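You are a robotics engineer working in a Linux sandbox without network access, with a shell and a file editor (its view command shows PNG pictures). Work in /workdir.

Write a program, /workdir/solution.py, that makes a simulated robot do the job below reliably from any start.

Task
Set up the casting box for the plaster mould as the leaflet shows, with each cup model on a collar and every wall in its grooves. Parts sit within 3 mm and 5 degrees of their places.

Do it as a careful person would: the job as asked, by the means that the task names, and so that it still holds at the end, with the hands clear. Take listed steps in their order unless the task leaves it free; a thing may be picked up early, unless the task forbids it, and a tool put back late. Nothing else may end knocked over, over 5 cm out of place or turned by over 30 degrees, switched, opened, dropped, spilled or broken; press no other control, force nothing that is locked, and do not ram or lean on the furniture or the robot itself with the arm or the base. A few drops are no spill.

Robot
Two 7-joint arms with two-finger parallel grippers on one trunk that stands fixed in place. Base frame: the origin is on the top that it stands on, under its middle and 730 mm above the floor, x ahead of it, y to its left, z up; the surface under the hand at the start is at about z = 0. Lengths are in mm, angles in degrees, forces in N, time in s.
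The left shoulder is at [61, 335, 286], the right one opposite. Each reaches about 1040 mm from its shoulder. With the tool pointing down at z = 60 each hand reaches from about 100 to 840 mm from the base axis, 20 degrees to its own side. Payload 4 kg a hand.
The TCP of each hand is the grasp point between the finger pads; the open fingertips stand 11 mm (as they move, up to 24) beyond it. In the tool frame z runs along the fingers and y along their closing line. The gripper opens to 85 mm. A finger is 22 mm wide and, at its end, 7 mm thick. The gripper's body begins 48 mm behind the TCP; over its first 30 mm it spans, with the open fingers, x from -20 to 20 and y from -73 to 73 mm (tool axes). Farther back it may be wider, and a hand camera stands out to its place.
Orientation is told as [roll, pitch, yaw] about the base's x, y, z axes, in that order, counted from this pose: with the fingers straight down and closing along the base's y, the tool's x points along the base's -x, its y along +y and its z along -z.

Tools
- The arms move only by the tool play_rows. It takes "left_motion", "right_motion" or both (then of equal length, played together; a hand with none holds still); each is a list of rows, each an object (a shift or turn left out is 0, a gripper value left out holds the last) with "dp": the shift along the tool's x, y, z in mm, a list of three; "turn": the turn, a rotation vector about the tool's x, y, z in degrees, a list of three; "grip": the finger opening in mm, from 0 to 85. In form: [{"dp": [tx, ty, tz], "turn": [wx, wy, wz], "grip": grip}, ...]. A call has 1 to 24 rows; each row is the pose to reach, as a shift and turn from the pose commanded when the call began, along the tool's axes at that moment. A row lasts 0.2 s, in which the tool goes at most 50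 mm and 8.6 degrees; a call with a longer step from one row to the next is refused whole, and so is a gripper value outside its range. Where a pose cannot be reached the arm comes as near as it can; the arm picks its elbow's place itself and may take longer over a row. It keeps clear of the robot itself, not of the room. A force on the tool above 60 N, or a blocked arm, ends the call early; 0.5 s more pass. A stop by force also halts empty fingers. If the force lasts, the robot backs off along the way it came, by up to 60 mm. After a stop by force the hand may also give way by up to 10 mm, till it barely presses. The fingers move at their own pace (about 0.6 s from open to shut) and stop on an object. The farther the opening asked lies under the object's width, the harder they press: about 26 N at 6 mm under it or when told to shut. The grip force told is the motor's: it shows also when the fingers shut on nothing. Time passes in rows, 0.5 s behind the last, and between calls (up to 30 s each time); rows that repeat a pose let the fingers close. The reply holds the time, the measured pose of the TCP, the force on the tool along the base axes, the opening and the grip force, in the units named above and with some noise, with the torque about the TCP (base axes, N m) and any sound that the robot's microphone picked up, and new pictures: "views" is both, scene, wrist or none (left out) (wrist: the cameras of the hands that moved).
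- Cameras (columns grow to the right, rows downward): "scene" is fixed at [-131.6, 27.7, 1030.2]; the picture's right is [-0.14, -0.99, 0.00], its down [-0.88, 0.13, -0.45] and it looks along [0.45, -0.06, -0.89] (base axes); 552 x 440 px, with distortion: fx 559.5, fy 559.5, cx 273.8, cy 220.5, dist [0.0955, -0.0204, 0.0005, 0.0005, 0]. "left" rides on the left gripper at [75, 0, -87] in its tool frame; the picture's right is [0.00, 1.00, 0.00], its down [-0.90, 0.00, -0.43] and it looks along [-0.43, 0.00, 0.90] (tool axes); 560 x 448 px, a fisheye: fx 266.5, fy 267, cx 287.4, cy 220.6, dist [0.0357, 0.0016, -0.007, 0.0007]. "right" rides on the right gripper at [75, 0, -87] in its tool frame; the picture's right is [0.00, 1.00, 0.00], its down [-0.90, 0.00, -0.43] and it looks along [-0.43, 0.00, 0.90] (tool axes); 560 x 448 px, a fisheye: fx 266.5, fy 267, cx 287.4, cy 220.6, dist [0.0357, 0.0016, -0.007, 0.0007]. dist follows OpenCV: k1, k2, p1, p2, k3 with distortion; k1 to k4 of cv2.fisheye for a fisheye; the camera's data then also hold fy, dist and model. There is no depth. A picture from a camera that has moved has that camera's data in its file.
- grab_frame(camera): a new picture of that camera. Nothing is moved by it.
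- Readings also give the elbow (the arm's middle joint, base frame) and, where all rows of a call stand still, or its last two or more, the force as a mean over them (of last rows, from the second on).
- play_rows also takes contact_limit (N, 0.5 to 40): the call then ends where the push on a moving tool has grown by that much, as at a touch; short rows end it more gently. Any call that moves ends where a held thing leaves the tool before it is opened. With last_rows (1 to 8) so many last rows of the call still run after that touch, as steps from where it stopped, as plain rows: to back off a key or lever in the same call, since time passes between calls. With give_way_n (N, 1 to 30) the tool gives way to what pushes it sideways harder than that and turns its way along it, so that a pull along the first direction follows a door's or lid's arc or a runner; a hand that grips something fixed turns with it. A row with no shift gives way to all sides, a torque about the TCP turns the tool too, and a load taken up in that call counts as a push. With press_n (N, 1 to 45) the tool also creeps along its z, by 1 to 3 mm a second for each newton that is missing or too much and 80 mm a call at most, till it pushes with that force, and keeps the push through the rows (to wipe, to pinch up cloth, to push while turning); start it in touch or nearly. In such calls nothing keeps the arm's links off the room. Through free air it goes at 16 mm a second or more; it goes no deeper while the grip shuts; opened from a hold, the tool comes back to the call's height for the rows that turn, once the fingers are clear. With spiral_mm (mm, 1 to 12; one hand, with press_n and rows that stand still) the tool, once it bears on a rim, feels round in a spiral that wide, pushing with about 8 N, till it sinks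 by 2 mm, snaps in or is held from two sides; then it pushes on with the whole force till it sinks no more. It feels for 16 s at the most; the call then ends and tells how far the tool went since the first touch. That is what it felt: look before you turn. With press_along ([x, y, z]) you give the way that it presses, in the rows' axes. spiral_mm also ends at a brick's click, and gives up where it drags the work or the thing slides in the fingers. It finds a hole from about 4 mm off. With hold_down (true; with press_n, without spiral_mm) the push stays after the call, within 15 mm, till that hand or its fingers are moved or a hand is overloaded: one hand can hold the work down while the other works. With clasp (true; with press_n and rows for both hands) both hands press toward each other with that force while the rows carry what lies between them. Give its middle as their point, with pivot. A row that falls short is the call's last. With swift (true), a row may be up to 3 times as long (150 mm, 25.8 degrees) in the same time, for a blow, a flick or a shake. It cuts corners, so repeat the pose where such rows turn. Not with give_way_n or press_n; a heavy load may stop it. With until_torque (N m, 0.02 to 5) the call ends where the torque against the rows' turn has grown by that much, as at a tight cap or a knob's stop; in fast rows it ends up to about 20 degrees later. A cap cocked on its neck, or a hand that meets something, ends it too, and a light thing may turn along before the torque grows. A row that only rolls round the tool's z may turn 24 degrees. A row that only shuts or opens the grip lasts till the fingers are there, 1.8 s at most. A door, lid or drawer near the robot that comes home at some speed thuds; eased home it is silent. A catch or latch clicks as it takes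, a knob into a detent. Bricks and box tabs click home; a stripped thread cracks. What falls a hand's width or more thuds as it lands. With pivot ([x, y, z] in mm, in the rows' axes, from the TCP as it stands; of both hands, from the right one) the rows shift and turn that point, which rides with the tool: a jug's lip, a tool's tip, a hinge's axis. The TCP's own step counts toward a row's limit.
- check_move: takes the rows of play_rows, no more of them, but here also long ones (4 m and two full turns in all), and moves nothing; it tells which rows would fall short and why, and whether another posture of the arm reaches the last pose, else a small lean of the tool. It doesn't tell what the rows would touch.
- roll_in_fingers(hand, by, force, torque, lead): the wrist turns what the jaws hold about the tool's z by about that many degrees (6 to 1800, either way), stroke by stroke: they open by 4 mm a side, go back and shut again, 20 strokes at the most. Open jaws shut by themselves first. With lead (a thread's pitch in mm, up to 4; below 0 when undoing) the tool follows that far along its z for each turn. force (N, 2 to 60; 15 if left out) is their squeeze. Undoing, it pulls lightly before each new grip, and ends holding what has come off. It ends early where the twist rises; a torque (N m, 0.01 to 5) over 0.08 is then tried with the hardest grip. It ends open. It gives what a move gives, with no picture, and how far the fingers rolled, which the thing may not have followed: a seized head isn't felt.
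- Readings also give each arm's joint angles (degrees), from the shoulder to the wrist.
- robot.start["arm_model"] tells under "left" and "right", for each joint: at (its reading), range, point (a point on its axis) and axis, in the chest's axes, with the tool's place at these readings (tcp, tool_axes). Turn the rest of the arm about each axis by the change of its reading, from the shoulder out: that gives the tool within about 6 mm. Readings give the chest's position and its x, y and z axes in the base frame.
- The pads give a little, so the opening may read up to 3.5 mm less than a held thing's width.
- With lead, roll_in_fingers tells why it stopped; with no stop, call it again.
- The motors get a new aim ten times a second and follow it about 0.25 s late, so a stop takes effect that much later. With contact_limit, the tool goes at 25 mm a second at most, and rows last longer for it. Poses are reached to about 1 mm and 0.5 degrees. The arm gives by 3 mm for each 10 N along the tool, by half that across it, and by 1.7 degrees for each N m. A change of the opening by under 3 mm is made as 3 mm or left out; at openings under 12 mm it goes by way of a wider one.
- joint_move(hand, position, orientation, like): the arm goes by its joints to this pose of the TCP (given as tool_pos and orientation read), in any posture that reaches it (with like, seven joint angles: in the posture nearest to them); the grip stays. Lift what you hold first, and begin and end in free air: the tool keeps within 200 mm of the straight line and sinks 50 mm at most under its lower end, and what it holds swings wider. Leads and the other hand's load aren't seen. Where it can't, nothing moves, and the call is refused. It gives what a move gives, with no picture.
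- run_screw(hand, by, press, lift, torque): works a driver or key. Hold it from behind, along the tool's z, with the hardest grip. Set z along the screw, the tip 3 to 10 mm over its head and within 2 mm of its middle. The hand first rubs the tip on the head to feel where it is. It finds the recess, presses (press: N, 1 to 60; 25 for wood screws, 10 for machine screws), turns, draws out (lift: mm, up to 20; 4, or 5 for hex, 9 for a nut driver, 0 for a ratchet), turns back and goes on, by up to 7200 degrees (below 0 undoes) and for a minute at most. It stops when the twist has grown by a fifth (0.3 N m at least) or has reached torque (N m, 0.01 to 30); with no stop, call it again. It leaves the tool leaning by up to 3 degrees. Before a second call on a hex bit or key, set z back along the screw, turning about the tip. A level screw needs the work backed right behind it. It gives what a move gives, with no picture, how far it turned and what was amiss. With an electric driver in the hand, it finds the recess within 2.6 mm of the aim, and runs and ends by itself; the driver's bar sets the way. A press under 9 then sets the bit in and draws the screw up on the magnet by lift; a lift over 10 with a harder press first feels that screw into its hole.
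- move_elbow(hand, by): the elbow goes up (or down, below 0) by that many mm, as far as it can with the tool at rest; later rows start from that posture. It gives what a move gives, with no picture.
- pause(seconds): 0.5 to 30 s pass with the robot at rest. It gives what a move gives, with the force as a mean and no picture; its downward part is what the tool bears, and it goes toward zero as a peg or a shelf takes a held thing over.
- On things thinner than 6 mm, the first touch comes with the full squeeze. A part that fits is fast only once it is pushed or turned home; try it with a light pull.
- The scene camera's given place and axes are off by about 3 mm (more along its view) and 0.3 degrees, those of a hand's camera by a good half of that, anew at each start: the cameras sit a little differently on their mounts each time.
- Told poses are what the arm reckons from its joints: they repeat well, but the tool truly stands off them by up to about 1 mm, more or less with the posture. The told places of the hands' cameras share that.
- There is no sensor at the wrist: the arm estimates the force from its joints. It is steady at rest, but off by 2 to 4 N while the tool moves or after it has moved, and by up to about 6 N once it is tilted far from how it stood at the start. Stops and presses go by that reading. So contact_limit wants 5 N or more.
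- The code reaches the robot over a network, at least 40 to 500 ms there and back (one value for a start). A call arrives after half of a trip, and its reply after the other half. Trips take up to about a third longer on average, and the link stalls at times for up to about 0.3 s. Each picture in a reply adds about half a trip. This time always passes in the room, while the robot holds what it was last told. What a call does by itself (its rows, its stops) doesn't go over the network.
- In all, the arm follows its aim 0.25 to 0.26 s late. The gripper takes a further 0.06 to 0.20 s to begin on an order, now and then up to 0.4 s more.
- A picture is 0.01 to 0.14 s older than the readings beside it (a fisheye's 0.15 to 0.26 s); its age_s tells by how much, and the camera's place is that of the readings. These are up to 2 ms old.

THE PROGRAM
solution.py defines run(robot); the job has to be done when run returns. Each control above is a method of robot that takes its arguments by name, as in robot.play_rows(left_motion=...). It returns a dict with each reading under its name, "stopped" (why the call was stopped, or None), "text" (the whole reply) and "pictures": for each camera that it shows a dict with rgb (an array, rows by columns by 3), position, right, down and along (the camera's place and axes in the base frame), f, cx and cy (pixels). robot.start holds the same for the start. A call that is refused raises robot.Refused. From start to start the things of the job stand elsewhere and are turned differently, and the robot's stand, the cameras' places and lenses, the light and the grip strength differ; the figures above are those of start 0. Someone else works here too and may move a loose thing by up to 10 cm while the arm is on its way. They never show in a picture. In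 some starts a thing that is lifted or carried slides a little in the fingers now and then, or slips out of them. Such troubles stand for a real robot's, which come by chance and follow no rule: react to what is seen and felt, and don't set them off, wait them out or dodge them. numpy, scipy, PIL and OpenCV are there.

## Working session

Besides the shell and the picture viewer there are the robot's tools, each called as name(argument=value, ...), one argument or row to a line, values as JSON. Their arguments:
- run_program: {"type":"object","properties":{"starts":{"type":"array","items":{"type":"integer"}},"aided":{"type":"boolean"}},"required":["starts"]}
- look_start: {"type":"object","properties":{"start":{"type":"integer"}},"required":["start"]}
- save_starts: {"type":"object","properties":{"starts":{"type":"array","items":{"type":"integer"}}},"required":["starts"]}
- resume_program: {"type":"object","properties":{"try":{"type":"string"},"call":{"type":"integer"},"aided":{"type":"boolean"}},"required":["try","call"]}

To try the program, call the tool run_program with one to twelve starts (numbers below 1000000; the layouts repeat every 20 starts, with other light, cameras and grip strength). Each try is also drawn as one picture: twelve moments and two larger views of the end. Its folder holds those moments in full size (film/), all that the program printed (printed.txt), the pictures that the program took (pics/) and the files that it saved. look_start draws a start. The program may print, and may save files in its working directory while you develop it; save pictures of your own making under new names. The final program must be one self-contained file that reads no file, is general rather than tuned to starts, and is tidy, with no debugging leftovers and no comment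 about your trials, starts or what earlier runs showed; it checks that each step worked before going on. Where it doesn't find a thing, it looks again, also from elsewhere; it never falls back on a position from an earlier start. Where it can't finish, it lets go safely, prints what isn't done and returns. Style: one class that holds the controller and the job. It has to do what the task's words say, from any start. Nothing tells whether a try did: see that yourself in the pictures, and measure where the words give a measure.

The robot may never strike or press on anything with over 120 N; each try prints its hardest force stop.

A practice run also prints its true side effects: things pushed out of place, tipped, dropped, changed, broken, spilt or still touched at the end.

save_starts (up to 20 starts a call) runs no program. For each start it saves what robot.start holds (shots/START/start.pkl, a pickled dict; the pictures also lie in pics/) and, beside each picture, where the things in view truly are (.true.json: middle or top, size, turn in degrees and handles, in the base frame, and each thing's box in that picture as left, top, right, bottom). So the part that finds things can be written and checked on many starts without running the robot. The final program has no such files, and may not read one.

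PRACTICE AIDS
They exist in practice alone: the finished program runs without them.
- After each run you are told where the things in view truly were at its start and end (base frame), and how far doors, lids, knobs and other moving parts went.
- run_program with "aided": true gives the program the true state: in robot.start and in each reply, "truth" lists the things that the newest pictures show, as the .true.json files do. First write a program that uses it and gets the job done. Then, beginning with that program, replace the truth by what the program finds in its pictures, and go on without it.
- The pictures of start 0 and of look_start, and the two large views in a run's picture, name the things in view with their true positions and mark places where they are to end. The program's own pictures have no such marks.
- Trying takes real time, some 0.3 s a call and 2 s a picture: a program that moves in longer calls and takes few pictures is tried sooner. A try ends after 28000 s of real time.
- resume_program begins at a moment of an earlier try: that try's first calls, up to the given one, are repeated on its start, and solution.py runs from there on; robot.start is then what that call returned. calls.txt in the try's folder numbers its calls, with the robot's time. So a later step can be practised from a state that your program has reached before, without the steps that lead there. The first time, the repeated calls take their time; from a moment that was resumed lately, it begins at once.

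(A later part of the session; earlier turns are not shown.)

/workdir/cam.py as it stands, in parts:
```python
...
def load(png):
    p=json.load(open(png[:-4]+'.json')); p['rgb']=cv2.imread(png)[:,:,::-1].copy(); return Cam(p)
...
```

run_program(
  starts=[2,3,6,7,10,14,15,17],
)

```text
start 2: the program ran to its end; ended at 139 s after 31 calls; force stops 0; side effects: none; picture: runs/012_start2/film.png
truly, at the start (base frame, mm): casting base middle [320.0, 65.0, 36.0], turned -90.0 degrees; model collar middle [260.0, -130.0, 19.0], turned -90.0 degrees; cup model middle [230.0, -336.0, 38.0], turned 0.0 degrees; model collar middle [202.0, -214.0, 17.0], turned -155.0 degrees; cup model middle [323.0, -311.0, 32.0], turned -18.0 degrees; corner post middle [350.0, -130.0, 68.0], turned -98.0 degrees; corner post middle [350.0, -215.0, 68.0], turned -93.0 degrees; corner post middle [435.0, -130.0, 68.0], turned 2.0 degrees; corner post middle [435.0, -215.0, 68.0], turned 7.0 degrees; long wall middle [435.0, 355.0, 66.0], turned -90.0 degrees; long wall middle [375.0, 355.0, 66.0], turned -90.0 degrees; short wall middle [315.0, 355.0, 66.0], turned -90.0 degrees; short wall middle [255.0, 355.0, 66.0], turned -90.0 degrees; tie bar middle [465.0, 175.0, 19.0], turned -92.0 degrees; tie bar middle [486.0, -87.0, 19.0], turned -99.0 degrees; wall holder middle [345.0, 355.0, 28.0], turned -90.0 degrees
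truly, at the end (base frame, mm): casting base middle [320.0, 65.0, 36.0], turned -90.0 degrees; model collar middle [260.0, -130.0, 19.0], turned -90.0 degrees; cup model middle [230.0, -336.0, 38.0], turned 0.0 degrees; model collar middle [202.0, -214.0, 17.0], turned -155.0 degrees; cup model middle [323.0, -311.0, 32.0], turned -18.0 degrees; corner post middle [350.0, -130.0, 68.0], turned -98.0 degrees; corner post middle [350.0, -215.0, 68.0], turned -93.0 degrees; corner post middle [435.0, -130.0, 68.0], turned 2.0 degrees; corner post middle [435.0, -215.0, 68.0], turned 7.0 degrees; long wall middle [435.0, 355.0, 66.0], turned -90.0 degrees; long wall middle [375.0, 355.0, 66.0], turned -90.0 degrees; short wall middle [315.0, 355.0, 66.0], turned -90.0 degrees; short wall middle [255.0, 355.0, 66.0], turned -90.0 degrees; tie bar middle [465.0, 175.0, 19.0], turned -92.0 degrees; tie bar middle [486.0, -87.0, 19.0], turned -99.0 degrees; wall holder middle [345.0, 355.0, 28.0], turned -90.0 degrees
left [320.11  64.98  10.88] 89.86 [-0.9  -0.4  -3.97 -0.06  0.06  0.09]
right [321.35  64.64  10.65] 89.84 [ 0.46  0.65  0.24 -0.01  0.01  0.02]
real 67 cpu 7 calls 32 pics 16

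start 3: the program ran to its end; ended at 161 s after 31 calls; force stops 0; side effects: none; picture: runs/012_start3/film.png
truly, at the start (base frame, mm): casting base middle [211.0, -79.0, 36.0], turned 58.0 degrees; model collar middle [383.0, -474.0, 19.0], turned 157.0 degrees; cup model middle [138.0, -440.0, 32.0], turned -85.0 degrees; model collar middle [233.0, -382.0, 19.0], turned 93.0 degrees; cup model middle [301.0, -463.0, 32.0], turned -90.0 degrees; corner post middle [300.0, -288.0, 68.0], turned -98.0 degrees; corner post middle [300.0, -373.0, 68.0], turned -93.0 degrees; corner post middle [385.0, -288.0, 68.0], turned 2.0 degrees; corner post middle [385.0, -373.0, 68.0], turned 7.0 degrees; long wall middle [384.0, 197.0, 66.0], turned -90.0 degrees; long wall middle [324.0, 197.0, 66.0], turned -90.0 degrees; short wall middle [264.0, 197.0, 66.0], turned -90.0 degrees; short wall middle [204.0, 197.0, 66.0], turned -90.0 degrees; tie bar middle [414.0, 18.0, 19.0], turned -92.0 degrees; tie bar middle [415.0, -162.0, 19.0], turned -88.0 degrees; mould board middle [310.0, -93.0, 6.0], turned -90.0 degrees
truly, at the end (base frame, mm): casting base middle [211.0, -79.0, 36.0], turned 58.0 degrees; model collar middle [383.0, -474.0, 19.0], turned 157.0 degrees; cup model middle [138.0, -440.0, 32.0], turned -85.0 degrees; model collar middle [233.0, -382.0, 19.0], turned 93.0 degrees; cup model middle [301.0, -463.0, 32.0], turned -90.0 degrees; corner post middle [300.0, -288.0, 68.0], turned -98.0 degrees; corner post middle [300.0, -373.0, 68.0], turned -93.0 degrees; corner post middle [385.0, -288.0, 68.0], turned 2.0 degrees; corner post middle [385.0, -373.0, 68.0], turned 7.0 degrees; long wall middle [384.0, 197.0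, 66.0], turned -90.0 degrees; long wall middle [324.0, 197.0, 66.0], turned -90.0 degrees; short wall middle [264.0, 197.0, 66.0], turned -90.0 degrees; short wall middle [204.0, 197.0, 66.0], turned -90.0 degrees; tie bar middle [414.0, 18.0, 19.0], turned -92.0 degrees; tie bar middle [415.0, -162.0, 19.0], turned -88.0 degrees; mould board middle [310.0, -93.0, 6.0], turned -90.0 degrees
left [209.79 -78.74  11.4 ] 58.31 [-2.24  2.16 -1.23  0.06  0.15 -0.3 ]
right [209.49 -79.93  11.5 ] 58.34 [-0.38  0.82  1.01  0.01  0.12 -0.05]
real 74 cpu 7 calls 32 pics 16

start 6: the program ran to its end; ended at 159 s after 31 calls; force stops 0; side effects: none; picture: runs/012_start6/film.png
truly, at the start (base frame, mm): casting base middle [217.0, 59.0, 36.0], turned -79.0 degrees; model collar middle [394.0, -306.0, 19.0], turned 62.0 degrees; cup model middle [127.0, -247.0, 26.0], turned 90.0 degrees; model collar middle [218.0, -336.0, 19.0], turned 177.0 degrees; cup model middle [300.0, -305.0, 32.0], turned -90.0 degrees; corner post middle [300.0, -130.0, 68.0], turned -98.0 degrees; corner post middle [300.0, -215.0, 68.0], turned -93.0 degrees; corner post middle [385.0, -130.0, 68.0], turned 2.0 degrees; corner post middle [385.0, -215.0, 68.0], turned 7.0 degrees; long wall middle [385.0, 355.0, 66.0], turned -90.0 degrees; long wall middle [325.0, 355.0, 66.0], turned -90.0 degrees; short wall middle [265.0, 355.0, 66.0], turned -90.0 degrees; short wall middle [205.0, 355.0, 66.0], turned -90.0 degrees; tie bar middle [375.0, 155.0, 19.0], turned -72.0 degrees; tie bar middle [415.0, -5.0, 19.0], turned -88.0 degrees; mould board middle [310.0, 65.0, 6.0], turned -90.0 degrees
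truly, at the end (base frame, mm): casting base middle [217.0, 59.0, 36.0], turned -79.0 degrees; model collar middle [394.0, -306.0, 19.0], turned 62.0 degrees; cup model middle [127.0, -247.0, 26.0], turned 90.0 degrees; model collar middle [218.0, -336.0, 19.0], turned 177.0 degrees; cup model middle [300.0, -305.0, 32.0], turned -90.0 degrees; corner post middle [300.0, -130.0, 68.0], turned -98.0 degrees; corner post middle [300.0, -215.0, 68.0], turned -93.0 degrees; corner post middle [385.0, -130.0, 68.0], turned 2.0 degrees; corner post middle [385.0, -215.0, 68.0], turned 7.0 degrees; long wall middle [385.0, 355.0, 66.0], turned -90.0 degrees; long wall middle [325.0, 355.0, 66.0], turned -90.0 degrees; short wall middle [265.0, 355.0, 66.0], turned -90.0 degrees; short wall middle [205.0, 355.0, 66.0], turned -90.0 degrees; tie bar middle [375.0, 155.0, 19.0], turned -72.0 degrees; tie bar middle [415.0, -5.0, 19.0], turned -88.0 degrees; wall holder middle [295.0, 355.0, 28.0], turned -90.0 degrees
left [217.27  58.77  10.87] 101.3 [ 0.19  1.28  0.68  0.01 -0.02  0.09]
right [217.67  58.82  11.79] 101.26 [ 2.38 -0.18 -2.76  0.1   0.01  0.1 ]
real 73 cpu 7 calls 32 pics 16

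start 7: the program ran to its end; ended at 158 s after 31 calls; force stops 0; side effects: none; picture: runs/012_start7/film.png
truly, at the start (base frame, mm): casting base middle [258.0, -50.0, 35.0], turned -1.0 degrees; model collar middle [260.0, -230.0, 19.0], turned -90.0 degrees; cup model middle [258.0, -431.0, 38.0], turned -170.0 degrees; model collar middle [222.0, -327.0, 19.0], turned -16.0 degrees; cup model middle [435.0, -389.0, 32.0], turned 105.0 degrees; corner post middle [350.0, -230.0, 68.0], turned -98.0 degrees; corner post middle [350.0, -315.0, 68.0], turned -93.0 degrees; corner post middle [435.0, -230.0, 68.0], turned 2.0 degrees; corner post middle [435.0, -315.0, 68.0], turned 7.0 degrees; long wall middle [435.0, 255.0, 66.0], turned -90.0 degrees; long wall middle [375.0, 255.0, 66.0], turned -90.0 degrees; short wall middle [315.0, 255.0, 66.0], turned -90.0 degrees; short wall middle [255.0, 255.0, 66.0], turned -90.0 degrees; tie bar middle [393.0, 124.0, 19.0], turned -173.0 degrees; tie bar middle [488.0, -257.0, 19.0], turned 80.0 degrees; mould board middle [360.0, -35.0, 6.0], turned -90.0 degrees
truly, at the end (base frame, mm): casting base middle [258.0, -50.0, 35.0], turned -1.0 degrees; model collar middle [260.0, -230.0, 19.0], turned -90.0 degrees; cup model middle [258.0, -431.0, 38.0], turned -170.0 degrees; model collar middle [222.0, -327.0, 19.0], turned -16.0 degrees; cup model middle [435.0, -389.0, 32.0], turned 105.0 degrees; corner post middle [350.0, -230.0, 68.0], turned -98.0 degrees; corner post middle [350.0, -315.0, 68.0], turned -93.0 degrees; corner post middle [435.0, -230.0, 68.0], turned 2.0 degrees; corner post middle [435.0, -315.0, 68.0], turned 7.0 degrees; long wall middle [435.0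, 255.0, 66.0], turned -90.0 degrees; long wall middle [375.0, 255.0, 66.0], turned -90.0 degrees; short wall middle [315.0, 255.0, 66.0], turned -90.0 degrees; short wall middle [255.0, 255.0, 66.0], turned -90.0 degrees; tie bar middle [393.0, 124.0, 19.0], turned -173.0 degrees; tie bar middle [488.0, -257.0, 19.0], turned 80.0 degrees; wall holder middle [345.0, 255.0, 28.0], turned -90.0 degrees
left [258.25 -49.53   9.77] 179.22 [-0.05 -0.11  1.95 -0.16  0.05  0.11]
right [258.31 -49.28  10.17] 179.26 [-0.37 -0.43 -2.39 -0.1   0.08 -0.14]
real 74 cpu 7 calls 32 pics 16

start 10: the program ran to its end; ended at 158 s after 31 calls; force stops 0; side effects: none; picture: runs/012_start10/film.png
truly, at the start (base frame, mm): casting base middle [255.0, 20.0, 35.0], turned 28.0 degrees; model collar middle [441.0, -356.0, 19.0], turned 7.0 degrees; cup model middle [170.0, -360.0, 26.0], turned 123.0 degrees; model collar middle [226.0, -251.0, 19.0], turned -32.0 degrees; cup model middle [332.0, -374.0, 32.0], turned -4.0 degrees; corner post middle [350.0, -180.0, 68.0], turned -98.0 degrees; corner post middle [350.0, -265.0, 68.0], turned -93.0 degrees; corner post middle [435.0, -180.0, 68.0], turned 2.0 degrees; corner post middle [435.0, -265.0, 68.0], turned 7.0 degrees; long wall middle [435.0, 305.0, 66.0], turned -90.0 degrees; long wall middle [375.0, 305.0, 66.0], turned -90.0 degrees; short wall middle [315.0, 305.0, 66.0], turned -90.0 degrees; short wall middle [255.0, 305.0, 66.0], turned -90.0 degrees; tie bar middle [465.0, 125.0, 19.0], turned -92.0 degrees; tie bar middle [465.0, -55.0, 19.0], turned -88.0 degrees; wall holder middle [345.0, 305.0, 28.0], turned -90.0 degrees
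truly, at the end (base frame, mm): casting base middle [255.0, 20.0, 35.0], turned 28.0 degrees; model collar middle [441.0, -356.0, 19.0], turned 7.0 degrees; cup model middle [170.0, -360.0, 26.0], turned 123.0 degrees; model collar middle [226.0, -251.0, 19.0], turned -32.0 degrees; cup model middle [332.0, -374.0, 32.0], turned -4.0 degrees; corner post middle [350.0, -180.0, 68.0], turned -98.0 degrees; corner post middle [350.0, -265.0, 68.0], turned -93.0 degrees; corner post middle [435.0, -180.0, 68.0], turned 2.0 degrees; corner post middle [435.0, -265.0, 68.0], turned 7.0 degrees; long wall middle [435.0, 305.0, 66.0], turned -90.0 degrees; long wall middle [375.0, 305.0, 66.0], turned -90.0 degrees; short wall middle [315.0, 305.0, 66.0], turned -90.0 degrees; short wall middle [255.0, 305.0, 66.0], turned -90.0 degrees; tie bar middle [465.0, 125.0, 19.0], turned -92.0 degrees; tie bar middle [465.0, -55.0, 19.0], turned -88.0 degrees; wall holder middle [345.0, 305.0, 28.0], turned -90.0 degrees
left [255.71  20.15   8.91] 27.65 [-0.62 -0.65 -0.13 -0.2  -0.03 -0.14]
right [255.32  20.7    9.62] 27.67 [ 2.4  -0.43 -1.44 -0.12  0.14  0.03]
real 75 cpu 7 calls 32 pics 16

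start 14: the program ran to its end; ended at 160 s after 31 calls; force stops 0; side effects: none; picture: runs/012_start14/film.png
truly, at the start (base frame, mm): casting base middle [292.0, 120.0, 36.0], turned 92.0 degrees; model collar middle [260.0, -80.0, 19.0], turned -90.0 degrees; cup model middle [287.0, -260.0, 38.0], turned -63.0 degrees; model collar middle [179.0, -163.0, 7.0], turned -103.0 degrees; cup model middle [498.0, -179.0, 32.0], turned 122.0 degrees; corner post middle [350.0, -80.0, 68.0], turned -98.0 degrees; corner post middle [350.0, -165.0, 68.0], turned -93.0 degrees; corner post middle [435.0, -80.0, 68.0], turned 2.0 degrees; corner post middle [435.0, -165.0, 68.0], turned 7.0 degrees; long wall middle [435.0, 405.0, 66.0], turned -90.0 degrees; long wall middle [375.0, 405.0, 66.0], turned -90.0 degrees; short wall middle [315.0, 405.0, 66.0], turned -90.0 degrees; short wall middle [255.0, 405.0, 66.0], turned -90.0 degrees; tie bar middle [465.0, 225.0, 19.0], turned -92.0 degrees; tie bar middle [465.0, 45.0, 19.0], turned -88.0 degrees; mould board middle [360.0, 115.0, 6.0], turned -90.0 degrees
truly, at the end (base frame, mm): casting base middle [292.0, 120.0, 36.0], turned 92.0 degrees; model collar middle [260.0, -80.0, 19.0], turned -90.0 degrees; cup model middle [287.0, -260.0, 38.0], turned -63.0 degrees; model collar middle [179.0, -163.0, 7.0], turned -103.0 degrees; cup model middle [498.0, -179.0, 32.0], turned 122.0 degrees; corner post middle [350.0, -80.0, 68.0], turned -98.0 degrees; corner post middle [350.0, -165.0, 68.0], turned -93.0 degrees; corner post middle [435.0, -80.0, 68.0], turned 2.0 degrees; corner post middle [435.0, -165.0, 68.0], turned 7.0 degrees; long wall middle [435.0, 405.0,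 66.0], turned -90.0 degrees; long wall middle [375.0, 405.0, 66.0], turned -90.0 degrees; short wall middle [315.0, 405.0, 66.0], turned -90.0 degrees; short wall middle [255.0, 405.0, 66.0], turned -90.0 degrees; tie bar middle [465.0, 225.0, 19.0], turned -92.0 degrees; tie bar middle [465.0, 45.0, 19.0], turned -88.0 degrees; wall holder middle [345.0, 405.0, 28.0], turned -90.0 degrees
left [292.39 119.98  11.83] 91.36 [-1.13 -0.48 -0.82 -0.    0.07  0.04]
right [292.69 120.11  11.01] 91.46 [ 0.34  1.36 -3.04 -0.08  0.03  0.04]
real 74 cpu 7 calls 32 pics 16

start 15: the program ran to its end; ended at 100 s after 31 calls; force stops 0; side effects: none; picture: runs/012_start15/film.png
truly, at the start (base frame, mm): casting base middle [220.0, 72.0, 36.0], turned -109.0 degrees; model collar middle [222.0, -122.0, 19.0], turned -5.0 degrees; cup model middle [144.0, -326.0, 33.0], turned -115.0 degrees; model collar middle [210.0, -220.0, 19.0], turned -90.0 degrees; cup model middle [393.0, -322.0, 32.0], turned -100.0 degrees; corner post middle [300.0, -130.0, 68.0], turned -98.0 degrees; corner post middle [300.0, -215.0, 68.0], turned -93.0 degrees; corner post middle [385.0, -130.0, 68.0], turned 2.0 degrees; corner post middle [385.0, -215.0, 68.0], turned 7.0 degrees; long wall middle [385.0, 355.0, 66.0], turned -90.0 degrees; long wall middle [325.0, 355.0, 66.0], turned -90.0 degrees; short wall middle [265.0, 355.0, 66.0], turned -90.0 degrees; short wall middle [205.0, 355.0, 66.0], turned -90.0 degrees; tie bar middle [415.0, 175.0, 19.0], turned -92.0 degrees; tie bar middle [415.0, -5.0, 19.0], turned -88.0 degrees; wall holder middle [295.0, 355.0, 28.0], turned -90.0 degrees
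truly, at the end (base frame, mm): casting base middle [220.0, 72.0, 36.0], turned -109.0 degrees; model collar middle [222.0, -122.0, 19.0], turned -5.0 degrees; cup model middle [144.0, -326.0, 33.0], turned -115.0 degrees; model collar middle [210.0, -220.0, 19.0], turned -90.0 degrees; cup model middle [393.0, -322.0, 32.0], turned -100.0 degrees; corner post middle [300.0, -130.0, 68.0], turned -98.0 degrees; corner post middle [300.0, -215.0, 68.0], turned -93.0 degrees; corner post middle [385.0, -130.0, 68.0], turned 2.0 degrees; corner post middle [385.0, -215.0, 68.0], turned 7.0 degrees; long wall middle [385.0, 355.0, 66.0], turned -90.0 degrees; long wall middle [325.0, 355.0, 66.0], turned -90.0 degrees; short wall middle [265.0, 355.0, 66.0], turned -90.0 degrees; short wall middle [205.0, 355.0, 66.0], turned -90.0 degrees; tie bar middle [415.0, 175.0, 19.0], turned -92.0 degrees; tie bar middle [415.0, -5.0, 19.0], turned -88.0 degrees; wall holder middle [295.0, 355.0, 28.0], turned -90.0 degrees
left [220.31  71.75  11.1 ] 72.1 [-1.44  0.31  1.78 -0.14  0.41 -0.57]
right [220.45  77.63   3.2 ] 70.28 [-0.03  0.35  0.13 -0.05 -0.01 -0.01]
real 57 cpu 7 calls 32 pics 16

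start 17: the program ran to its end; ended at 155 s after 31 calls; force stops 0; side effects: none; picture: runs/012_start17/film.png
truly, at the start (base frame, mm): casting base middle [310.0, 15.0, 36.0], turned 104.0 degrees; model collar middle [265.0, -202.0, 19.0], turned 88.0 degrees; cup model middle [192.0, -376.0, 33.0], turned 180.0 degrees; model collar middle [218.0, -294.0, 19.0], turned -149.0 degrees; cup model middle [371.0, -349.0, 32.0], turned -73.0 degrees; corner post middle [349.0, -194.0, 68.0], turned -98.0 degrees; corner post middle [349.0, -279.0, 68.0], turned -93.0 degrees; corner post middle [434.0, -194.0, 68.0], turned 2.0 degrees; corner post middle [434.0, -279.0, 68.0], turned 7.0 degrees; long wall middle [437.0, 291.0, 66.0], turned -90.0 degrees; long wall middle [377.0, 291.0, 66.0], turned -90.0 degrees; short wall middle [317.0, 291.0, 66.0], turned -90.0 degrees; short wall middle [257.0, 292.0, 66.0], turned -90.0 degrees; tie bar middle [466.0, 110.0, 19.0], turned -92.0 degrees; tie bar middle [465.0, -70.0, 19.0], turned -88.0 degrees; mould board middle [360.0, 1.0, 6.0], turned -90.0 degrees
truly, at the end (base frame, mm): casting base middle [310.0, 15.0, 36.0], turned 104.0 degrees; model collar middle [265.0, -202.0, 19.0], turned 88.0 degrees; cup model middle [192.0, -376.0, 33.0], turned 180.0 degrees; model collar middle [218.0, -294.0, 19.0], turned -149.0 degrees; cup model middle [371.0, -349.0, 32.0], turned -73.0 degrees; corner post middle [349.0, -194.0, 68.0], turned -98.0 degrees; corner post middle [349.0, -279.0, 68.0], turned -93.0 degrees; corner post middle [434.0, -194.0, 68.0], turned 2.0 degrees; corner post middle [434.0, -279.0, 68.0], turned 7.0 degrees; long wall middle [437.0, 291.0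, 66.0], turned -90.0 degrees; long wall middle [377.0, 291.0, 66.0], turned -90.0 degrees; short wall middle [317.0, 291.0, 66.0], turned -90.0 degrees; short wall middle [257.0, 292.0, 66.0], turned -90.0 degrees; tie bar middle [466.0, 110.0, 19.0], turned -92.0 degrees; tie bar middle [465.0, -70.0, 19.0], turned -88.0 degrees; wall holder middle [347.0, 291.0, 28.0], turned -90.0 degrees
left [310.48  15.81  11.65] 104.3 [-0.5   2.85  1.53 -0.05 -0.17 -0.07]
right [310.82  15.62  13.83] 104.12 [ 0.1   3.3   1.44 -0.07  0.01 -0.01]
real 70 cpu 7 calls 32 pics 16
```

```bash
cd /workdir && cat > show.py <<'E'
from dev import *
d=sys.argv[1]; L=pickle.load(open(glob.glob(f'runs/{d}')[0]+'/log.pkl','rb'))
a,b=(int(sys.argv[2]),int(sys.argv[3])) if len(sys.argv)>3 else (None,None)
for i,l in enumerate(L):
    name,kw=l['call']; h=kw.get('hand') or ('left' if 'left_motion' in kw else 'right')
    extra=[x for x in l.get('text','').split('\n') if not x.startswith(('left_','right_','chest','time','left j','right j'))]+([l['refused']] if 'refused' in l else [])
    if i and ((a is None and extra) or (a is not None and a<=i<=b)):
        print(i,l['tag'],name[:5],h[0],*([l['time'],l[h+'_tool_pos'],l[h+'_orientation'],'F',l[h+'_wrist_force'],'g',l[h+'_grip_width'],[int(x) for x in l[h+'_joint angles']]] if 'time' in l else []),'pic' if l.get('pictures') else '',' '.join(extra)[:260])
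E
python show.py 012_start15 14 22; for i in 2 3 6 7 10 14 17; do python show.py 012_start$i; done; python show.py 012_start15 3 10 | cut -c1-170
```

```text
14 lookout play_ l 48.4 [399.7, 170.4, 215.1] [-0.2, -9.8, -0.1] F [-1.3, -1.0, 0.2] g 85.2 [26, 9, -2, 115, 6, 46, 146] pic the right wrist leant on something, up to 11 N hardest press of base, trunk or arm so far: 32 N stops so far: 1
15 lookout joint l 64.4 [330.3, 349.5, 214.6] [0.2, 0.0, -19.9] F [1.1, -1.3, 1.3] g 85.2 [2, 1, 7, 123, 0, 54, -155]  the right wrist leant on something, up to 11 N hardest press of base, trunk or arm so far: 32 N stops so far: 1
16 lookout play_ l 65.3 [330.2, 349.5, 214.5] [0.2, 0.0, -19.9] F [1.0, -1.2, 1.4] g 85.2 [2, 1, 7, 123, 0, 54, -155] pic the right wrist leant on something, up to 11 N hardest press of base, trunk or arm so far: 32 N stops so far: 1
17 lookout joint l 82.0 [290.4, 519.6, 199.9] [0.1, 0.1, 59.9] F [0.0, -1.7, -0.9] g 85.2 [-41, 7, -1, 121, 0, 52, 159]  the right wrist leant on something, up to 11 N hardest press of base, trunk or arm so far: 32 N stops so far: 1
18 lookout joint r 83.5 [410.2, -334.9, 268.1] [-3.3, -1.6, 21.6] F [-0.3, 0.1, -0.5] g 85.2 [-121, -44, -73, 105, -42, 86, -104]  the right wrist leant on something, up to 44 N hardest press of base, trunk or arm so far: 34 N stops so far: 2 stopped (right hand): the arm was blocked (hand on something outside); the commanded pose is now the measured one
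19 calibration play_ r 84.5 [410.1, -334.9, 268.1] [-3.2, -1.6, 21.6] F [-0.1, 0.3, -0.6] g 85.2 [-121, -44, -73, 105, -42, 86, -104] pic the right wrist leant on something, up to 8 N hardest press of base, trunk or arm so far: 34 N stops so far: 2
20 calibration joint r 85.8 [408.3, -331.7, 268.1] [-3.3, -1.9, 22.7] F [1.3, 0.2, -0.5] g 85.2 [-120, -43, -73, 106, -42, 85, -103]  the right wrist leant on something, up to 50 N hardest press of base, trunk or arm so far: 38 N stops so far: 3 stopped (right hand): the arm was blocked; the commanded pose is now the measured one
21 calibration play_ r 86.8 [408.3, -332.0, 268.1] [-3.3, -1.8, 22.7] F [1.8, 0.2, 0.0] g 85.2 [-120, -43, -73, 106, -42, 85, -103] pic the right wrist leant on something, up to 5 N hardest press of base, trunk or arm so far: 38 N stops so far: 3
22 calibration joint r 88.3 [403.9, -325.7, 267.6] [-2.9, -1.8, 25.0] F [-0.1, 0.5, -1.2] g 85.2 [-119, -43, -73, 106, -42, 85, -102]  the right wrist leant on something, up to 63 N hardest press of base, trunk or arm so far: 58 N stops so far: 4 stopped (right hand): the arm was blocked (hand on something outside); the commanded pose is now the measured one
3  joint r 10.7 [366.8, -145.3, 330.3] [0.2, 0.0, -11.7] F [0.5, -1.4, -0.2] g 85.3 [28, 6, -2, 94, 0, 78, 137]  the right forearm leant on something, up to 15 N stops so far: 1 stopped (right hand): the arm was blocked; the commanded pose is now the measured one
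4  joint l 14.9 [300.5, 249.7, 229.8] [-0.1, 0.0, -0.2] F [-0.4, -0.7, -1.2] g 85.3 [22, -1, 4, 124, 0, 57, 162]  stops so far: 1
5  joint l 20.5 [320.3, 64.3, 170.4] [0.0, -24.8, 0.0] F [0.1, -0.4, 0.0] g 85.3 [62, 13, -1, 127, 41, 35, 82]  stops so far: 1
6 calibration play_ l 21.5 [320.3, 64.2, 170.4] [0.0, -24.8, 0.0] F [0.0, -0.5, 0.0] g 85.3 [62, 13, -1, 127, 41, 35, 82] pic stops so far: 1
7 calibration joint l 24.5 [320.3, 63.9, 169.7] [0.0, -0.1, 89.9] F [0.3, -1.4, -1.2] g 85.3 [46, 18, 0, 112, 0, 49, 45]  stops so far: 1
8 calibration play_ l 25.6 [320.2, 63.9, 169.8] [0.0, -0.1, 89.8] F [0.3, -1.4, -1.2] g 85.3 [46, 18, 0, 112, 0, 49, 45] pic stops so far: 1
9 calibration joint l 31.0 [320.0, 64.2, 169.7] [0.2, -0.1, 179.9] F [0.5, 0.3, -0.5] g 85.3 [45, 18, 0, 112, 0, 49, -44]  stops so far: 1
10 calibration play_ l 32.0 [320.1, 64.2, 169.7] [0.2, -0.1, 179.9] F [0.5, 0.4, -0.5] g 85.3 [45, 18, 0, 112, 0, 49, -44] pic stops so far: 1
11 calibration joint l 35.0 [320.5, 64.7, 170.3] [-0.1, -25.1, -89.9] F [0.1, 0.8, -0.8] g 85.3 [28, 13, 2, 128, -42, 34, -81]  stops so far: 1
12 calibration play_ l 36.0 [320.3, 64.6, 170.2] [-0.1, -25.1, -90.1] F [0.1, 0.8, -0.9] g 85.3 [28, 13, 2, 128, -42, 34, -81] pic stops so far: 1
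13 calibration joint l 48.5 [400.1, 170.1, 215.1] [0.2, -10.0, 0.2] F [0.3, -0.1, -1.4] g 85.3 [26, 9, -2, 115, 7, 46, 145]  stops so far: 1
14 lookout play_ l 49.5 [400.1, 170.2, 215.0] [0.2, -9.9, 0.2] F [0.2, -0.1, -1.4] g 85.3 [26, 9, -2, 115, 7, 46, 145] pic stops so far: 1
15 lookout joint l 65.5 [330.3, 350.0, 214.6] [0.0, -0.1, -20.2] F [-0.5, -0.5, -0.5] g 85.3 [7, 1, 12, 123, 0, 54, -154]  stops so far: 1
16 lookout play_ l 66.6 [330.2, 350.0, 214.6] [0.0, -0.1, -20.2] F [-0.5, -0.4, -0.4] g 85.3 [7, 1, 12, 123, 0, 54, -154] pic stops so far: 1
17 lookout joint l 83.3 [290.4, 520.1, 200.3] [0.0, -0.1, 60.2] F [0.3, -1.3, -0.7] g 85.3 [-36, 6, 3, 121, 0, 51, 160]  stops so far: 1
18 lookout joint r 84.6 [370.0, -139.0, 323.1] [-0.6, -1.1, -11.5] F [0.9, -1.6, 1.4] g 85.3 [30, 7, -2, 95, 1, 76, 135]  the right forearm leant on something, up to 21 N stops so far: 2 stopped (right hand): the arm was blocked; the commanded pose is now the measured one
19 calibration play_ r 85.6 [370.0, -139.0, 323.1] [-0.6, -1.1, -11.5] F [0.9, -1.5, 1.3] g 85.3 [30, 7, -2, 95, 1, 76, 135] pic the right forearm leant on something, up to 8 N stops so far: 2
20 calibration joint r 87.3 [370.5, -131.5, 324.4] [-0.9, -1.4, -15.3] F [-0.4, -1.9, 1.5] g 85.3 [31, 8, -3, 94, 2, 77, 130]  the right forearm leant on something, up to 62 N hardest press of base, trunk or arm so far: 54 N stops so far: 3 stopped (right hand): the arm was blocked (forearm on something outside); the commanded pose is now the measured one
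21 calibration play_ r 88.4 [370.3, -131.6, 324.3] [-0.9, -1.4, -15.3] F [-0.5, -1.8, 1.6] g 85.3 [31, 8, -3, 94, 2, 77, 130] pic hardest press of base, trunk or arm so far: 54 N stops so far: 3
22 calibration joint r 91.1 [370.3, -114.6, 318.1] [0.1, -1.4, -29.3] F [-0.6, -1.2, -0.3] g 85.3 [33, 9, -2, 94, 1, 75, 114]  the right forearm leant on something, up to 47 N hardest press of base, trunk or arm so far: 54 N stops so far: 4 stopped (right hand): the arm was blocked (forearm on something outside); the commanded pose is now the measured one
23 calibration play_ r 92.2 [370.5, -114.4, 318.1] [0.2, -1.4, -29.3] F [-0.4, -1.2, -0.2] g 85.3 [33, 9, -2, 94, 1, 75, 114] pic the right forearm leant on something, up to 12 N hardest press of base, trunk or arm so far: 54 N stops so far: 4
24 calibration joint r 96.4 [370.5, -87.0, 300.1] [1.0, -0.8, -62.9] F [-0.9, -1.6, -0.1] g 85.3 [38, 12, 0, 94, 1, 73, 78]  the right forearm leant on something, up to 34 N hardest press of base, trunk or arm so far: 54 N stops so far: 5 stopped (right hand): the arm was blocked; the commanded pose is now the measured one
25 calibration play_ r 97.4 [370.4, -86.7, 300.5] [1.0, -0.7, -62.8] F [-0.9, -1.5, 0.1] g 85.3 [38, 12, 0, 94, 1, 73, 78] pic the right forearm leant on something, up to 7 N hardest press of base, trunk or arm so far: 54 N stops so far: 5
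26 calibration joint r 101.8 [400.5, -170.2, 214.9] [-0.2, -10.1, -0.1] F [-0.7, -1.7, 1.5] g 85.3 [26, 9, -2, 115, 7, 46, 145]  the right forearm leant on something, up to 8 N hardest press of base, trunk or arm so far: 54 N stops so far: 5
27 lookout play_ r 102.8 [400.4, -170.2, 214.9] [-0.2, -10.1, -0.2] F [-0.6, -1.9, 1.5] g 85.3 [26, 9, -2, 115, 7, 46, 145] pic hardest press of base, trunk or arm so far: 54 N stops so far: 5
28 lookout joint r 119.4 [400.3, -389.9, 215.2] [-0.2, -9.8, 0.2] F [-1.2, -0.7, 1.5] g 85.3 [-5, 5, 6, 120, -3, 44, -165]  hardest press of base, trunk or arm so far: 54 N stops so far: 5
29 lookout play_ r 120.4 [400.3, -389.9, 215.2] [-0.1, -9.8, 0.2] F [-1.3, -0.8, 1.5] g 85.3 [-5, 5, 6, 120, -3, 44, -165] pic hardest press of base, trunk or arm so far: 54 N stops so far: 5
30 lookout joint r 137.6 [270.4, -330.4, 215.2] [-3.5, 9.3, -20.6] F [-0.3, -0.9, -1.0] g 85.3 [-13, 1, -13, 124, 0, 63, 159]  hardest press of base, trunk or arm so far: 54 N stops so far: 5
31 lookout play_ r 138.6 [270.4, -330.4, 215.2] [-3.5, 9.3, -20.6] F [-0.2, -1.0, -0.7] g 85.3 [-13, 1, -13, 124, 0, 63, 159] pic hardest press of base, trunk or arm so far: 54 N stops so far: 5
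3  joint r 10.0 [368.1, -208.1, 316.4] [0.1, 0.1, -16.3] F [0.7, 1.3, 0.4] g 85.1 [11, 4, -10, 100, 0, 75, 141]  the right forearm leant on something, up to 38 N stops so far: 1 stopped (right hand): the arm was blocked; the commanded pose is now the measured one
4  joint l 12.2 [299.7, 249.9, 229.7] [-0.1, 0.0, 0.1] F [0.4, -1.5, 1.5] g 85.1 [11, -1, -6, 123, 0, 57, 162]  the right forearm leant on something, up to 7 N stops so far: 1
5  joint l 17.6 [254.0, 19.9, 169.8] [0.1, -25.0, 0.0] F [-0.2, -3.1, 1.1] g 85.1 [74, 16, -4, 123, 39, 42, 70]  the right forearm leant on something, up to 7 N stops so far: 1
6 calibration play_ l 18.7 [254.2, 20.1, 169.9] [0.1, -25.0, 0.1] F [-0.1, -3.0, 1.1] g 85.1 [74, 15, -4, 123, 39, 42, 70] pic stops so far: 1
7 calibration joint l 21.7 [254.1, 20.6, 169.8] [0.2, -0.2, 90.1] F [-1.5, 0.5, -1.1] g 85.1 [56, 18, -1, 113, 0, 49, 31]  stops so far: 1
8 calibration play_ l 22.8 [254.2, 20.5, 169.9] [0.1, -0.2, 90.0] F [-1.4, 0.4, -1.2] g 85.1 [56, 18, -1, 113, 0, 49, 31] pic stops so far: 1
9 calibration joint l 28.2 [254.3, 20.3, 169.8] [0.1, 0.1, -179.8] F [0.5, -1.4, 1.4] g 85.1 [57, 17, 0, 113, 0, 48, -58]  the right forearm leant on something, up to 5 N stops so far: 1
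10 calibration play_ l 29.3 [254.3, 20.3, 169.7] [0.1, 0.1, -179.9] F [0.5, -1.2, 1.5] g 85.1 [57, 17, 0, 113, 0, 48, -58] pic the right forearm leant on something, up to 4 N stops so far: 1
11 calibration joint l 32.5 [254.3, 19.8, 170.1] [-0.1, -25.0, -89.9] F [-1.7, -2.9, 1.3] g 85.1 [43, 10, 1, 132, -44, 27, -94]  the right forearm leant on something, up to 6 N stops so far: 1
12 calibration play_ l 33.8 [254.0, 20.1, 169.9] [-0.1, -24.9, -90.0] F [-1.7, -4.1, 0.6] g 85.1 [43, 10, 1, 132, -44, 27, -94] pic the right forearm leant on something, up to 5 N stops so far: 1
13 calibration joint l 47.0 [400.1, 169.8, 214.8] [-0.2, -10.0, -0.1] F [0.0, -1.1, 1.0] g 85.1 [24, 9, -4, 115, 7, 46, 146]  the right forearm leant on something, up to 6 N stops so far: 1
14 lookout play_ l 48.0 [400.1, 169.8, 214.8] [-0.3, -10.0, 0.0] F [0.1, -1.1, 1.2] g 85.1 [24, 9, -4, 115, 7, 46, 146] pic stops so far: 1
15 lookout joint l 64.2 [330.2, 350.0, 214.8] [0.1, 0.3, -20.0] F [0.6, -1.7, 1.0] g 85.1 [5, 1, 9, 123, 0, 54, -155]  the right forearm leant on something, up to 5 N stops so far: 1
16 lookout play_ l 65.3 [330.2, 350.0, 214.8] [0.1, 0.3, -20.1] F [0.7, -1.6, 1.1] g 85.1 [5, 1, 9, 123, 0, 54, -155] pic the right forearm leant on something, up to 4 N stops so far: 1
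17 lookout joint l 82.0 [289.5, 520.1, 199.9] [0.0, 0.2, 60.0] F [0.8, -2.3, 1.1] g 85.1 [-38, 7, 1, 121, 0, 52, 160]  the right forearm leant on something, up to 5 N stops so far: 1
18 lookout joint r 86.4 [255.8, 20.2, 169.6] [-0.1, -25.1, -0.2] F [1.6, 0.8, 0.6] g 85.1 [76, 20, -3, 117, 38, 45, 71]  stops so far: 1
19 calibration play_ r 87.5 [256.0, 20.0, 169.8] [-0.1, -25.0, -0.2] F [1.5, 0.8, 0.5] g 85.1 [76, 20, -3, 117, 38, 45, 71] pic stops so far: 1
20 calibration joint r 91.1 [255.9, 20.1, 170.1] [0.0, -25.0, -90.1] F [2.7, 0.6, -0.1] g 85.1 [68, 37, 1, 85, 8, 80, 19]  stops so far: 1
21 calibration play_ r 92.2 [256.0, 20.2, 170.3] [0.0, -25.0, -90.0] F [2.7, 0.6, 0.0] g 85.1 [68, 37, 1, 85, 8, 80, 19] pic stops so far: 1
22 calibration joint r 97.2 [255.7, 20.2, 170.4] [0.0, -0.1, -179.8] F [1.4, 1.7, -1.1] g 85.1 [60, 21, 0, 107, 0, 51, -60]  stops so far: 1
23 calibration play_ r 98.3 [255.7, 20.4, 170.4] [0.0, -0.1, -179.8] F [1.4, 1.7, -1.2] g 85.1 [60, 21, 0, 107, 0, 51, -60] pic stops so far: 1
24 calibration joint r 103.8 [255.2, 19.9, 170.1] [-0.1, 0.0, 90.3] F [2.0, 0.6, 0.1] g 85.1 [62, 21, 2, 107, 0, 51, -149]  stops so far: 1
25 calibration play_ r 104.8 [255.3, 19.9, 170.0] [-0.1, 0.0, 90.3] F [2.0, 0.6, 0.1] g 85.1 [62, 21, 2, 107, 0, 51, -149] pic stops so far: 1
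26 calibration joint r 120.9 [400.0, -170.1, 215.6] [0.2, -10.0, -0.3] F [-0.4, 1.0, -1.2] g 85.1 [26, 9, -2, 115, 7, 46, 146]  stops so far: 1
27 lookout play_ r 122.0 [400.0, -170.2, 215.5] [0.2, -9.9, -0.3] F [-0.5, 1.0, -1.1] g 85.1 [26, 9, -2, 115, 7, 46, 146] pic stops so far: 1
28 lookout joint r 138.6 [400.5, -390.0, 214.8] [0.0, -9.9, 0.1] F [1.5, 1.0, -0.7] g 85.1 [-8, 5, 4, 120, -3, 44, -165]  stops so far: 1
29 lookout play_ r 139.7 [400.6, -390.1, 215.0] [0.0, -9.9, 0.1] F [1.6, 1.1, -0.6] g 85.1 [-8, 5, 4, 120, -3, 44, -165] pic stops so far: 1
30 lookout joint r 157.0 [269.6, -330.5, 214.6] [-3.4, 9.4, -20.3] F [1.7, 0.8, -0.7] g 85.1 [-7, 1, -6, 124, 0, 63, 160]  stops so far: 1
31 lookout play_ r 158.1 [269.6, -330.4, 214.7] [-3.4, 9.3, -20.3] F [1.7, 0.8, -0.7] g 85.1 [-7, 1, -6, 124, 0, 63, 160] pic stops so far: 1
3  joint r 10.0 [371.7, -247.0, 297.3] [1.0, 0.7, -20.6] F [0.4, -0.9, 1.4] g 85.2 [6, 3, -7, 104, 0, 71, 145]  the right forearm leant on something, up to 42 N stops so far: 1 stopped (right hand): the arm was blocked; the commanded pose is now the measured one
4  joint l 12.2 [300.2, 250.6, 230.2] [-0.1, 0.0, 0.1] F [0.2, -1.0, 0.6] g 85.2 [1, -1, -16, 123, 0, 58, 162]  the right forearm leant on something, up to 12 N stops so far: 1
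5  joint l 17.2 [308.0, 15.9, 170.1] [0.1, -24.9, -0.1] F [2.0, 0.8, 0.5] g 85.2 [67, 17, -2, 120, 39, 39, 79]  the right forearm leant on something, up to 12 N stops so far: 1
6 calibration play_ l 18.2 [308.1, 15.9, 170.1] [0.0, -24.9, -0.1] F [2.1, 0.9, 0.4] g 85.2 [67, 17, -2, 120, 39, 39, 79] pic the right forearm leant on something, up to 11 N stops so far: 1
7 calibration joint l 21.1 [308.4, 16.3, 169.7] [-0.2, 0.1, 90.1] F [0.0, 0.8, 0.1] g 85.2 [51, 21, 0, 107, 0, 50, 38]  the right forearm leant on something, up to 11 N stops so far: 1
8 calibration play_ l 22.1 [308.4, 16.3, 169.8] [-0.3, 0.1, 90.0] F [0.2, 0.8, 0.1] g 85.2 [51, 21, 0, 107, 0, 50, 38] pic the right forearm leant on something, up to 11 N stops so far: 1
9 calibration joint l 27.4 [308.0, 16.4, 169.8] [0.1, 0.1, 179.9] F [1.1, 0.4, -0.4] g 85.2 [52, 21, 1, 107, 0, 50, -50]  the right forearm leant on something, up to 11 N stops so far: 1
10 calibration play_ l 28.5 [308.0, 16.4, 169.7] [0.1, 0.1, 179.9] F [1.1, 0.4, -0.4] g 85.2 [52, 21, 1, 107, 0, 50, -50] pic the right forearm leant on something, up to 11 N stops so far: 1
11 calibration joint l 31.5 [308.0, 16.0, 169.8] [0.0, -24.8, -90.1] F [-0.8, -0.5, 0.0] g 85.2 [36, 14, 0, 125, -41, 31, -92]  the right forearm leant on something, up to 12 N stops so far: 1
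12 calibration play_ l 32.5 [308.0, 15.9, 169.8] [0.0, -24.8, -90.2] F [-0.8, -0.5, 0.1] g 85.2 [36, 14, 0, 125, -41, 31, -92] pic the right forearm leant on something, up to 11 N stops so far: 1
13 calibration joint l 45.3 [399.8, 169.7, 215.1] [0.0, -9.8, -0.2] F [-0.8, 0.0, -0.3] g 85.2 [26, 9, -2, 115, 7, 46, 146]  the right forearm leant on something, up to 12 N stops so far: 1
14 lookout play_ l 46.3 [400.0, 170.0, 215.4] [-0.1, -9.9, 0.0] F [-0.4, 0.4, -0.1] g 85.2 [26, 9, -2, 115, 7, 46, 146] pic the right forearm leant on something, up to 11 N stops so far: 1
15 lookout joint l 62.3 [330.2, 349.9, 214.9] [0.0, 0.1, -20.2] F [0.3, -0.8, -0.4] g 85.2 [9, 1, 14, 123, 0, 54, -154]  the right forearm leant on something, up to 12 N stops so far: 1
16 lookout play_ l 63.3 [330.2, 350.0, 214.9] [0.0, 0.1, -20.2] F [0.3, -0.7, -0.4] g 85.2 [9, 1, 14, 123, 0, 54, -154] pic the right forearm leant on something, up to 11 N stops so far: 1
17 lookout joint l 79.9 [289.8, 519.7, 200.4] [-0.2, 0.0, 60.3] F [0.4, -1.0, 1.1] g 85.2 [-36, 6, 4, 121, 0, 51, 160]  the right forearm leant on something, up to 12 N stops so far: 1
18 lookout joint r 81.3 [374.0, -241.4, 291.4] [-0.4, -0.4, -20.1] F [0.1, -0.4, 0.8] g 85.2 [7, 4, -8, 105, 1, 70, 142]  the right forearm leant on something, up to 35 N stops so far: 2 stopped (right hand): the arm was blocked; the commanded pose is now the measured one
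19 calibration play_ r 82.3 [374.2, -241.2, 291.4] [-0.4, -0.5, -20.1] F [0.1, -0.5, 0.9] g 85.2 [7, 4, -8, 105, 1, 70, 142] pic the right forearm leant on something, up to 7 N stops so far: 2
20 calibration joint r 83.8 [371.6, -243.0, 291.5] [-0.9, -0.2, -22.9] F [-1.0, -0.1, 1.1] g 85.2 [8, 4, -8, 105, 1, 71, 139]  the right forearm leant on something, up to 54 N hardest press of base, trunk or arm so far: 51 N stops so far: 3 stopped (right hand): the arm was blocked (forearm on something outside); the commanded pose is now the measured one
21 calibration play_ r 84.8 [371.6, -243.0, 291.5] [-0.8, -0.2, -22.9] F [-1.1, -0.2, 1.1] g 85.2 [8, 4, -8, 105, 1, 71, 139] pic the right forearm leant on something, up to 10 N hardest press of base, trunk or arm so far: 51 N stops so far: 3
22 calibration joint r 95.3 [310.8, 16.1, 170.2] [0.1, -0.1, 180.0] F [-0.4, -0.4, -0.2] g 85.2 [54, 24, 0, 102, 0, 53, -53]  the right forearm leant on something, up to 19 N hardest press of base, trunk or arm so far: 51 N stops so far: 3
23 calibration play_ r 96.3 [310.9, 16.0, 170.3] [0.1, -0.1, 180.0] F [-0.5, -0.4, -0.3] g 85.2 [54, 24, 0, 102, 0, 53, -53] pic hardest press of base, trunk or arm so far: 51 N stops so far: 3
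24 calibration joint r 101.6 [310.7, 15.8, 169.9] [-0.2, 0.0, 90.2] F [-0.7, -0.5, 1.2] g 85.2 [55, 24, 2, 102, 0, 52, -143]  hardest press of base, trunk or arm so far: 51 N stops so far: 3
25 calibration play_ r 102.6 [310.8, 15.8, 169.9] [-0.2, 0.0, 90.2] F [-0.6, -0.5, 1.3] g 85.2 [55, 24, 2, 102, 0, 52, -143] pic hardest press of base, trunk or arm so far: 51 N stops so far: 3
26 calibration joint r 118.1 [400.2, -169.6, 215.1] [0.1, -10.0, -0.1] F [0.9, -1.0, 1.5] g 85.2 [26, 9, -2, 115, 7, 46, 146]  hardest press of base, trunk or arm so far: 51 N stops so far: 3
27 lookout play_ r 119.1 [400.2, -169.6, 215.0] [0.0, -10.0, -0.1] F [0.9, -0.9, 1.4] g 85.2 [26, 9, -2, 115, 7, 46, 146] pic hardest press of base, trunk or arm so far: 51 N stops so far: 3
28 lookout joint r 135.6 [400.1, -389.8, 215.1] [0.0, -10.0, 0.1] F [-0.9, 0.5, 0.0] g 85.2 [-5, 5, 7, 121, -4, 44, -164]  hardest press of base, trunk or arm so far: 51 N stops so far: 3
29 lookout play_ r 136.7 [400.2, -389.8, 215.1] [0.0, -10.1, 0.1] F [-0.9, 0.5, 0.0] g 85.2 [-5, 5, 7, 121, -4, 44, -164] pic hardest press of base, trunk or arm so far: 51 N stops so far: 3
30 lookout joint r 153.9 [270.7, -329.9, 214.8] [-3.7, 9.3, -20.5] F [-0.3, 0.0, 0.0] g 85.2 [-13, 2, -13, 124, 0, 63, 159]  hardest press of base, trunk or arm so far: 51 N stops so far: 3
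31 lookout play_ r 154.8 [270.7, -329.9, 214.7] [-3.7, 9.3, -20.5] F [-0.2, 0.0, -0.1] g 85.2 [-13, 2, -13, 124, 0, 63, 159] pic hardest press of base, trunk or arm so far: 51 N stops so far: 3
3  joint r 11.1 [414.0, -340.3, 267.9] [-3.3, -1.6, 21.4] F [0.6, 0.6, 0.1] g 85.2 [-122, -44, -74, 105, -42, 86, -104]  the right wrist leant on something, up to 41 N ha
4  joint l 13.7 [299.9, 250.0, 229.5] [0.0, -0.2, -0.2] F [-0.5, -2.2, 0.7] g 85.2 [23, -2, 5, 124, 0, 57, 161]  the right wrist leant on something, up to 12 N hardest pr
5  joint l 19.2 [240.2, 68.0, 169.8] [0.1, -24.9, 0.0] F [1.3, -1.0, 0.0] g 85.2 [77, 10, -1, 132, 40, 40, 68]  the right wrist leant on something, up to 12 N hardest pre
6 calibration play_ l 20.2 [240.3, 68.1, 169.9] [0.1, -24.9, 0.0] F [1.1, -0.9, -0.2] g 85.2 [77, 10, -1, 132, 40, 40, 68] pic the right wrist leant on something, up to 1
7 calibration joint l 23.1 [240.3, 68.5, 170.3] [-0.1, 0.1, 89.9] F [-1.2, -2.1, 1.0] g 85.2 [56, 12, 2, 121, 0, 46, 35]  the right wrist leant on something, up to 12 N h
8 calibration play_ l 24.1 [240.2, 68.4, 170.3] [-0.1, 0.2, 89.8] F [-1.2, -2.1, 1.1] g 85.2 [56, 12, 1, 121, 0, 46, 35] pic the right wrist leant on something, up to 12 
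9 calibration joint l 29.5 [240.2, 68.2, 170.3] [0.2, -0.1, 179.9] F [1.3, -1.9, 1.4] g 85.2 [55, 12, 1, 121, 0, 46, -54]  the right wrist leant on something, up to 12 N 
10 calibration play_ l 30.5 [240.2, 68.1, 170.3] [0.2, -0.2, 179.9] F [1.1, -1.7, 0.8] g 85.2 [55, 12, 1, 121, 0, 46, -54] pic the right wrist leant on something, up to 1
```

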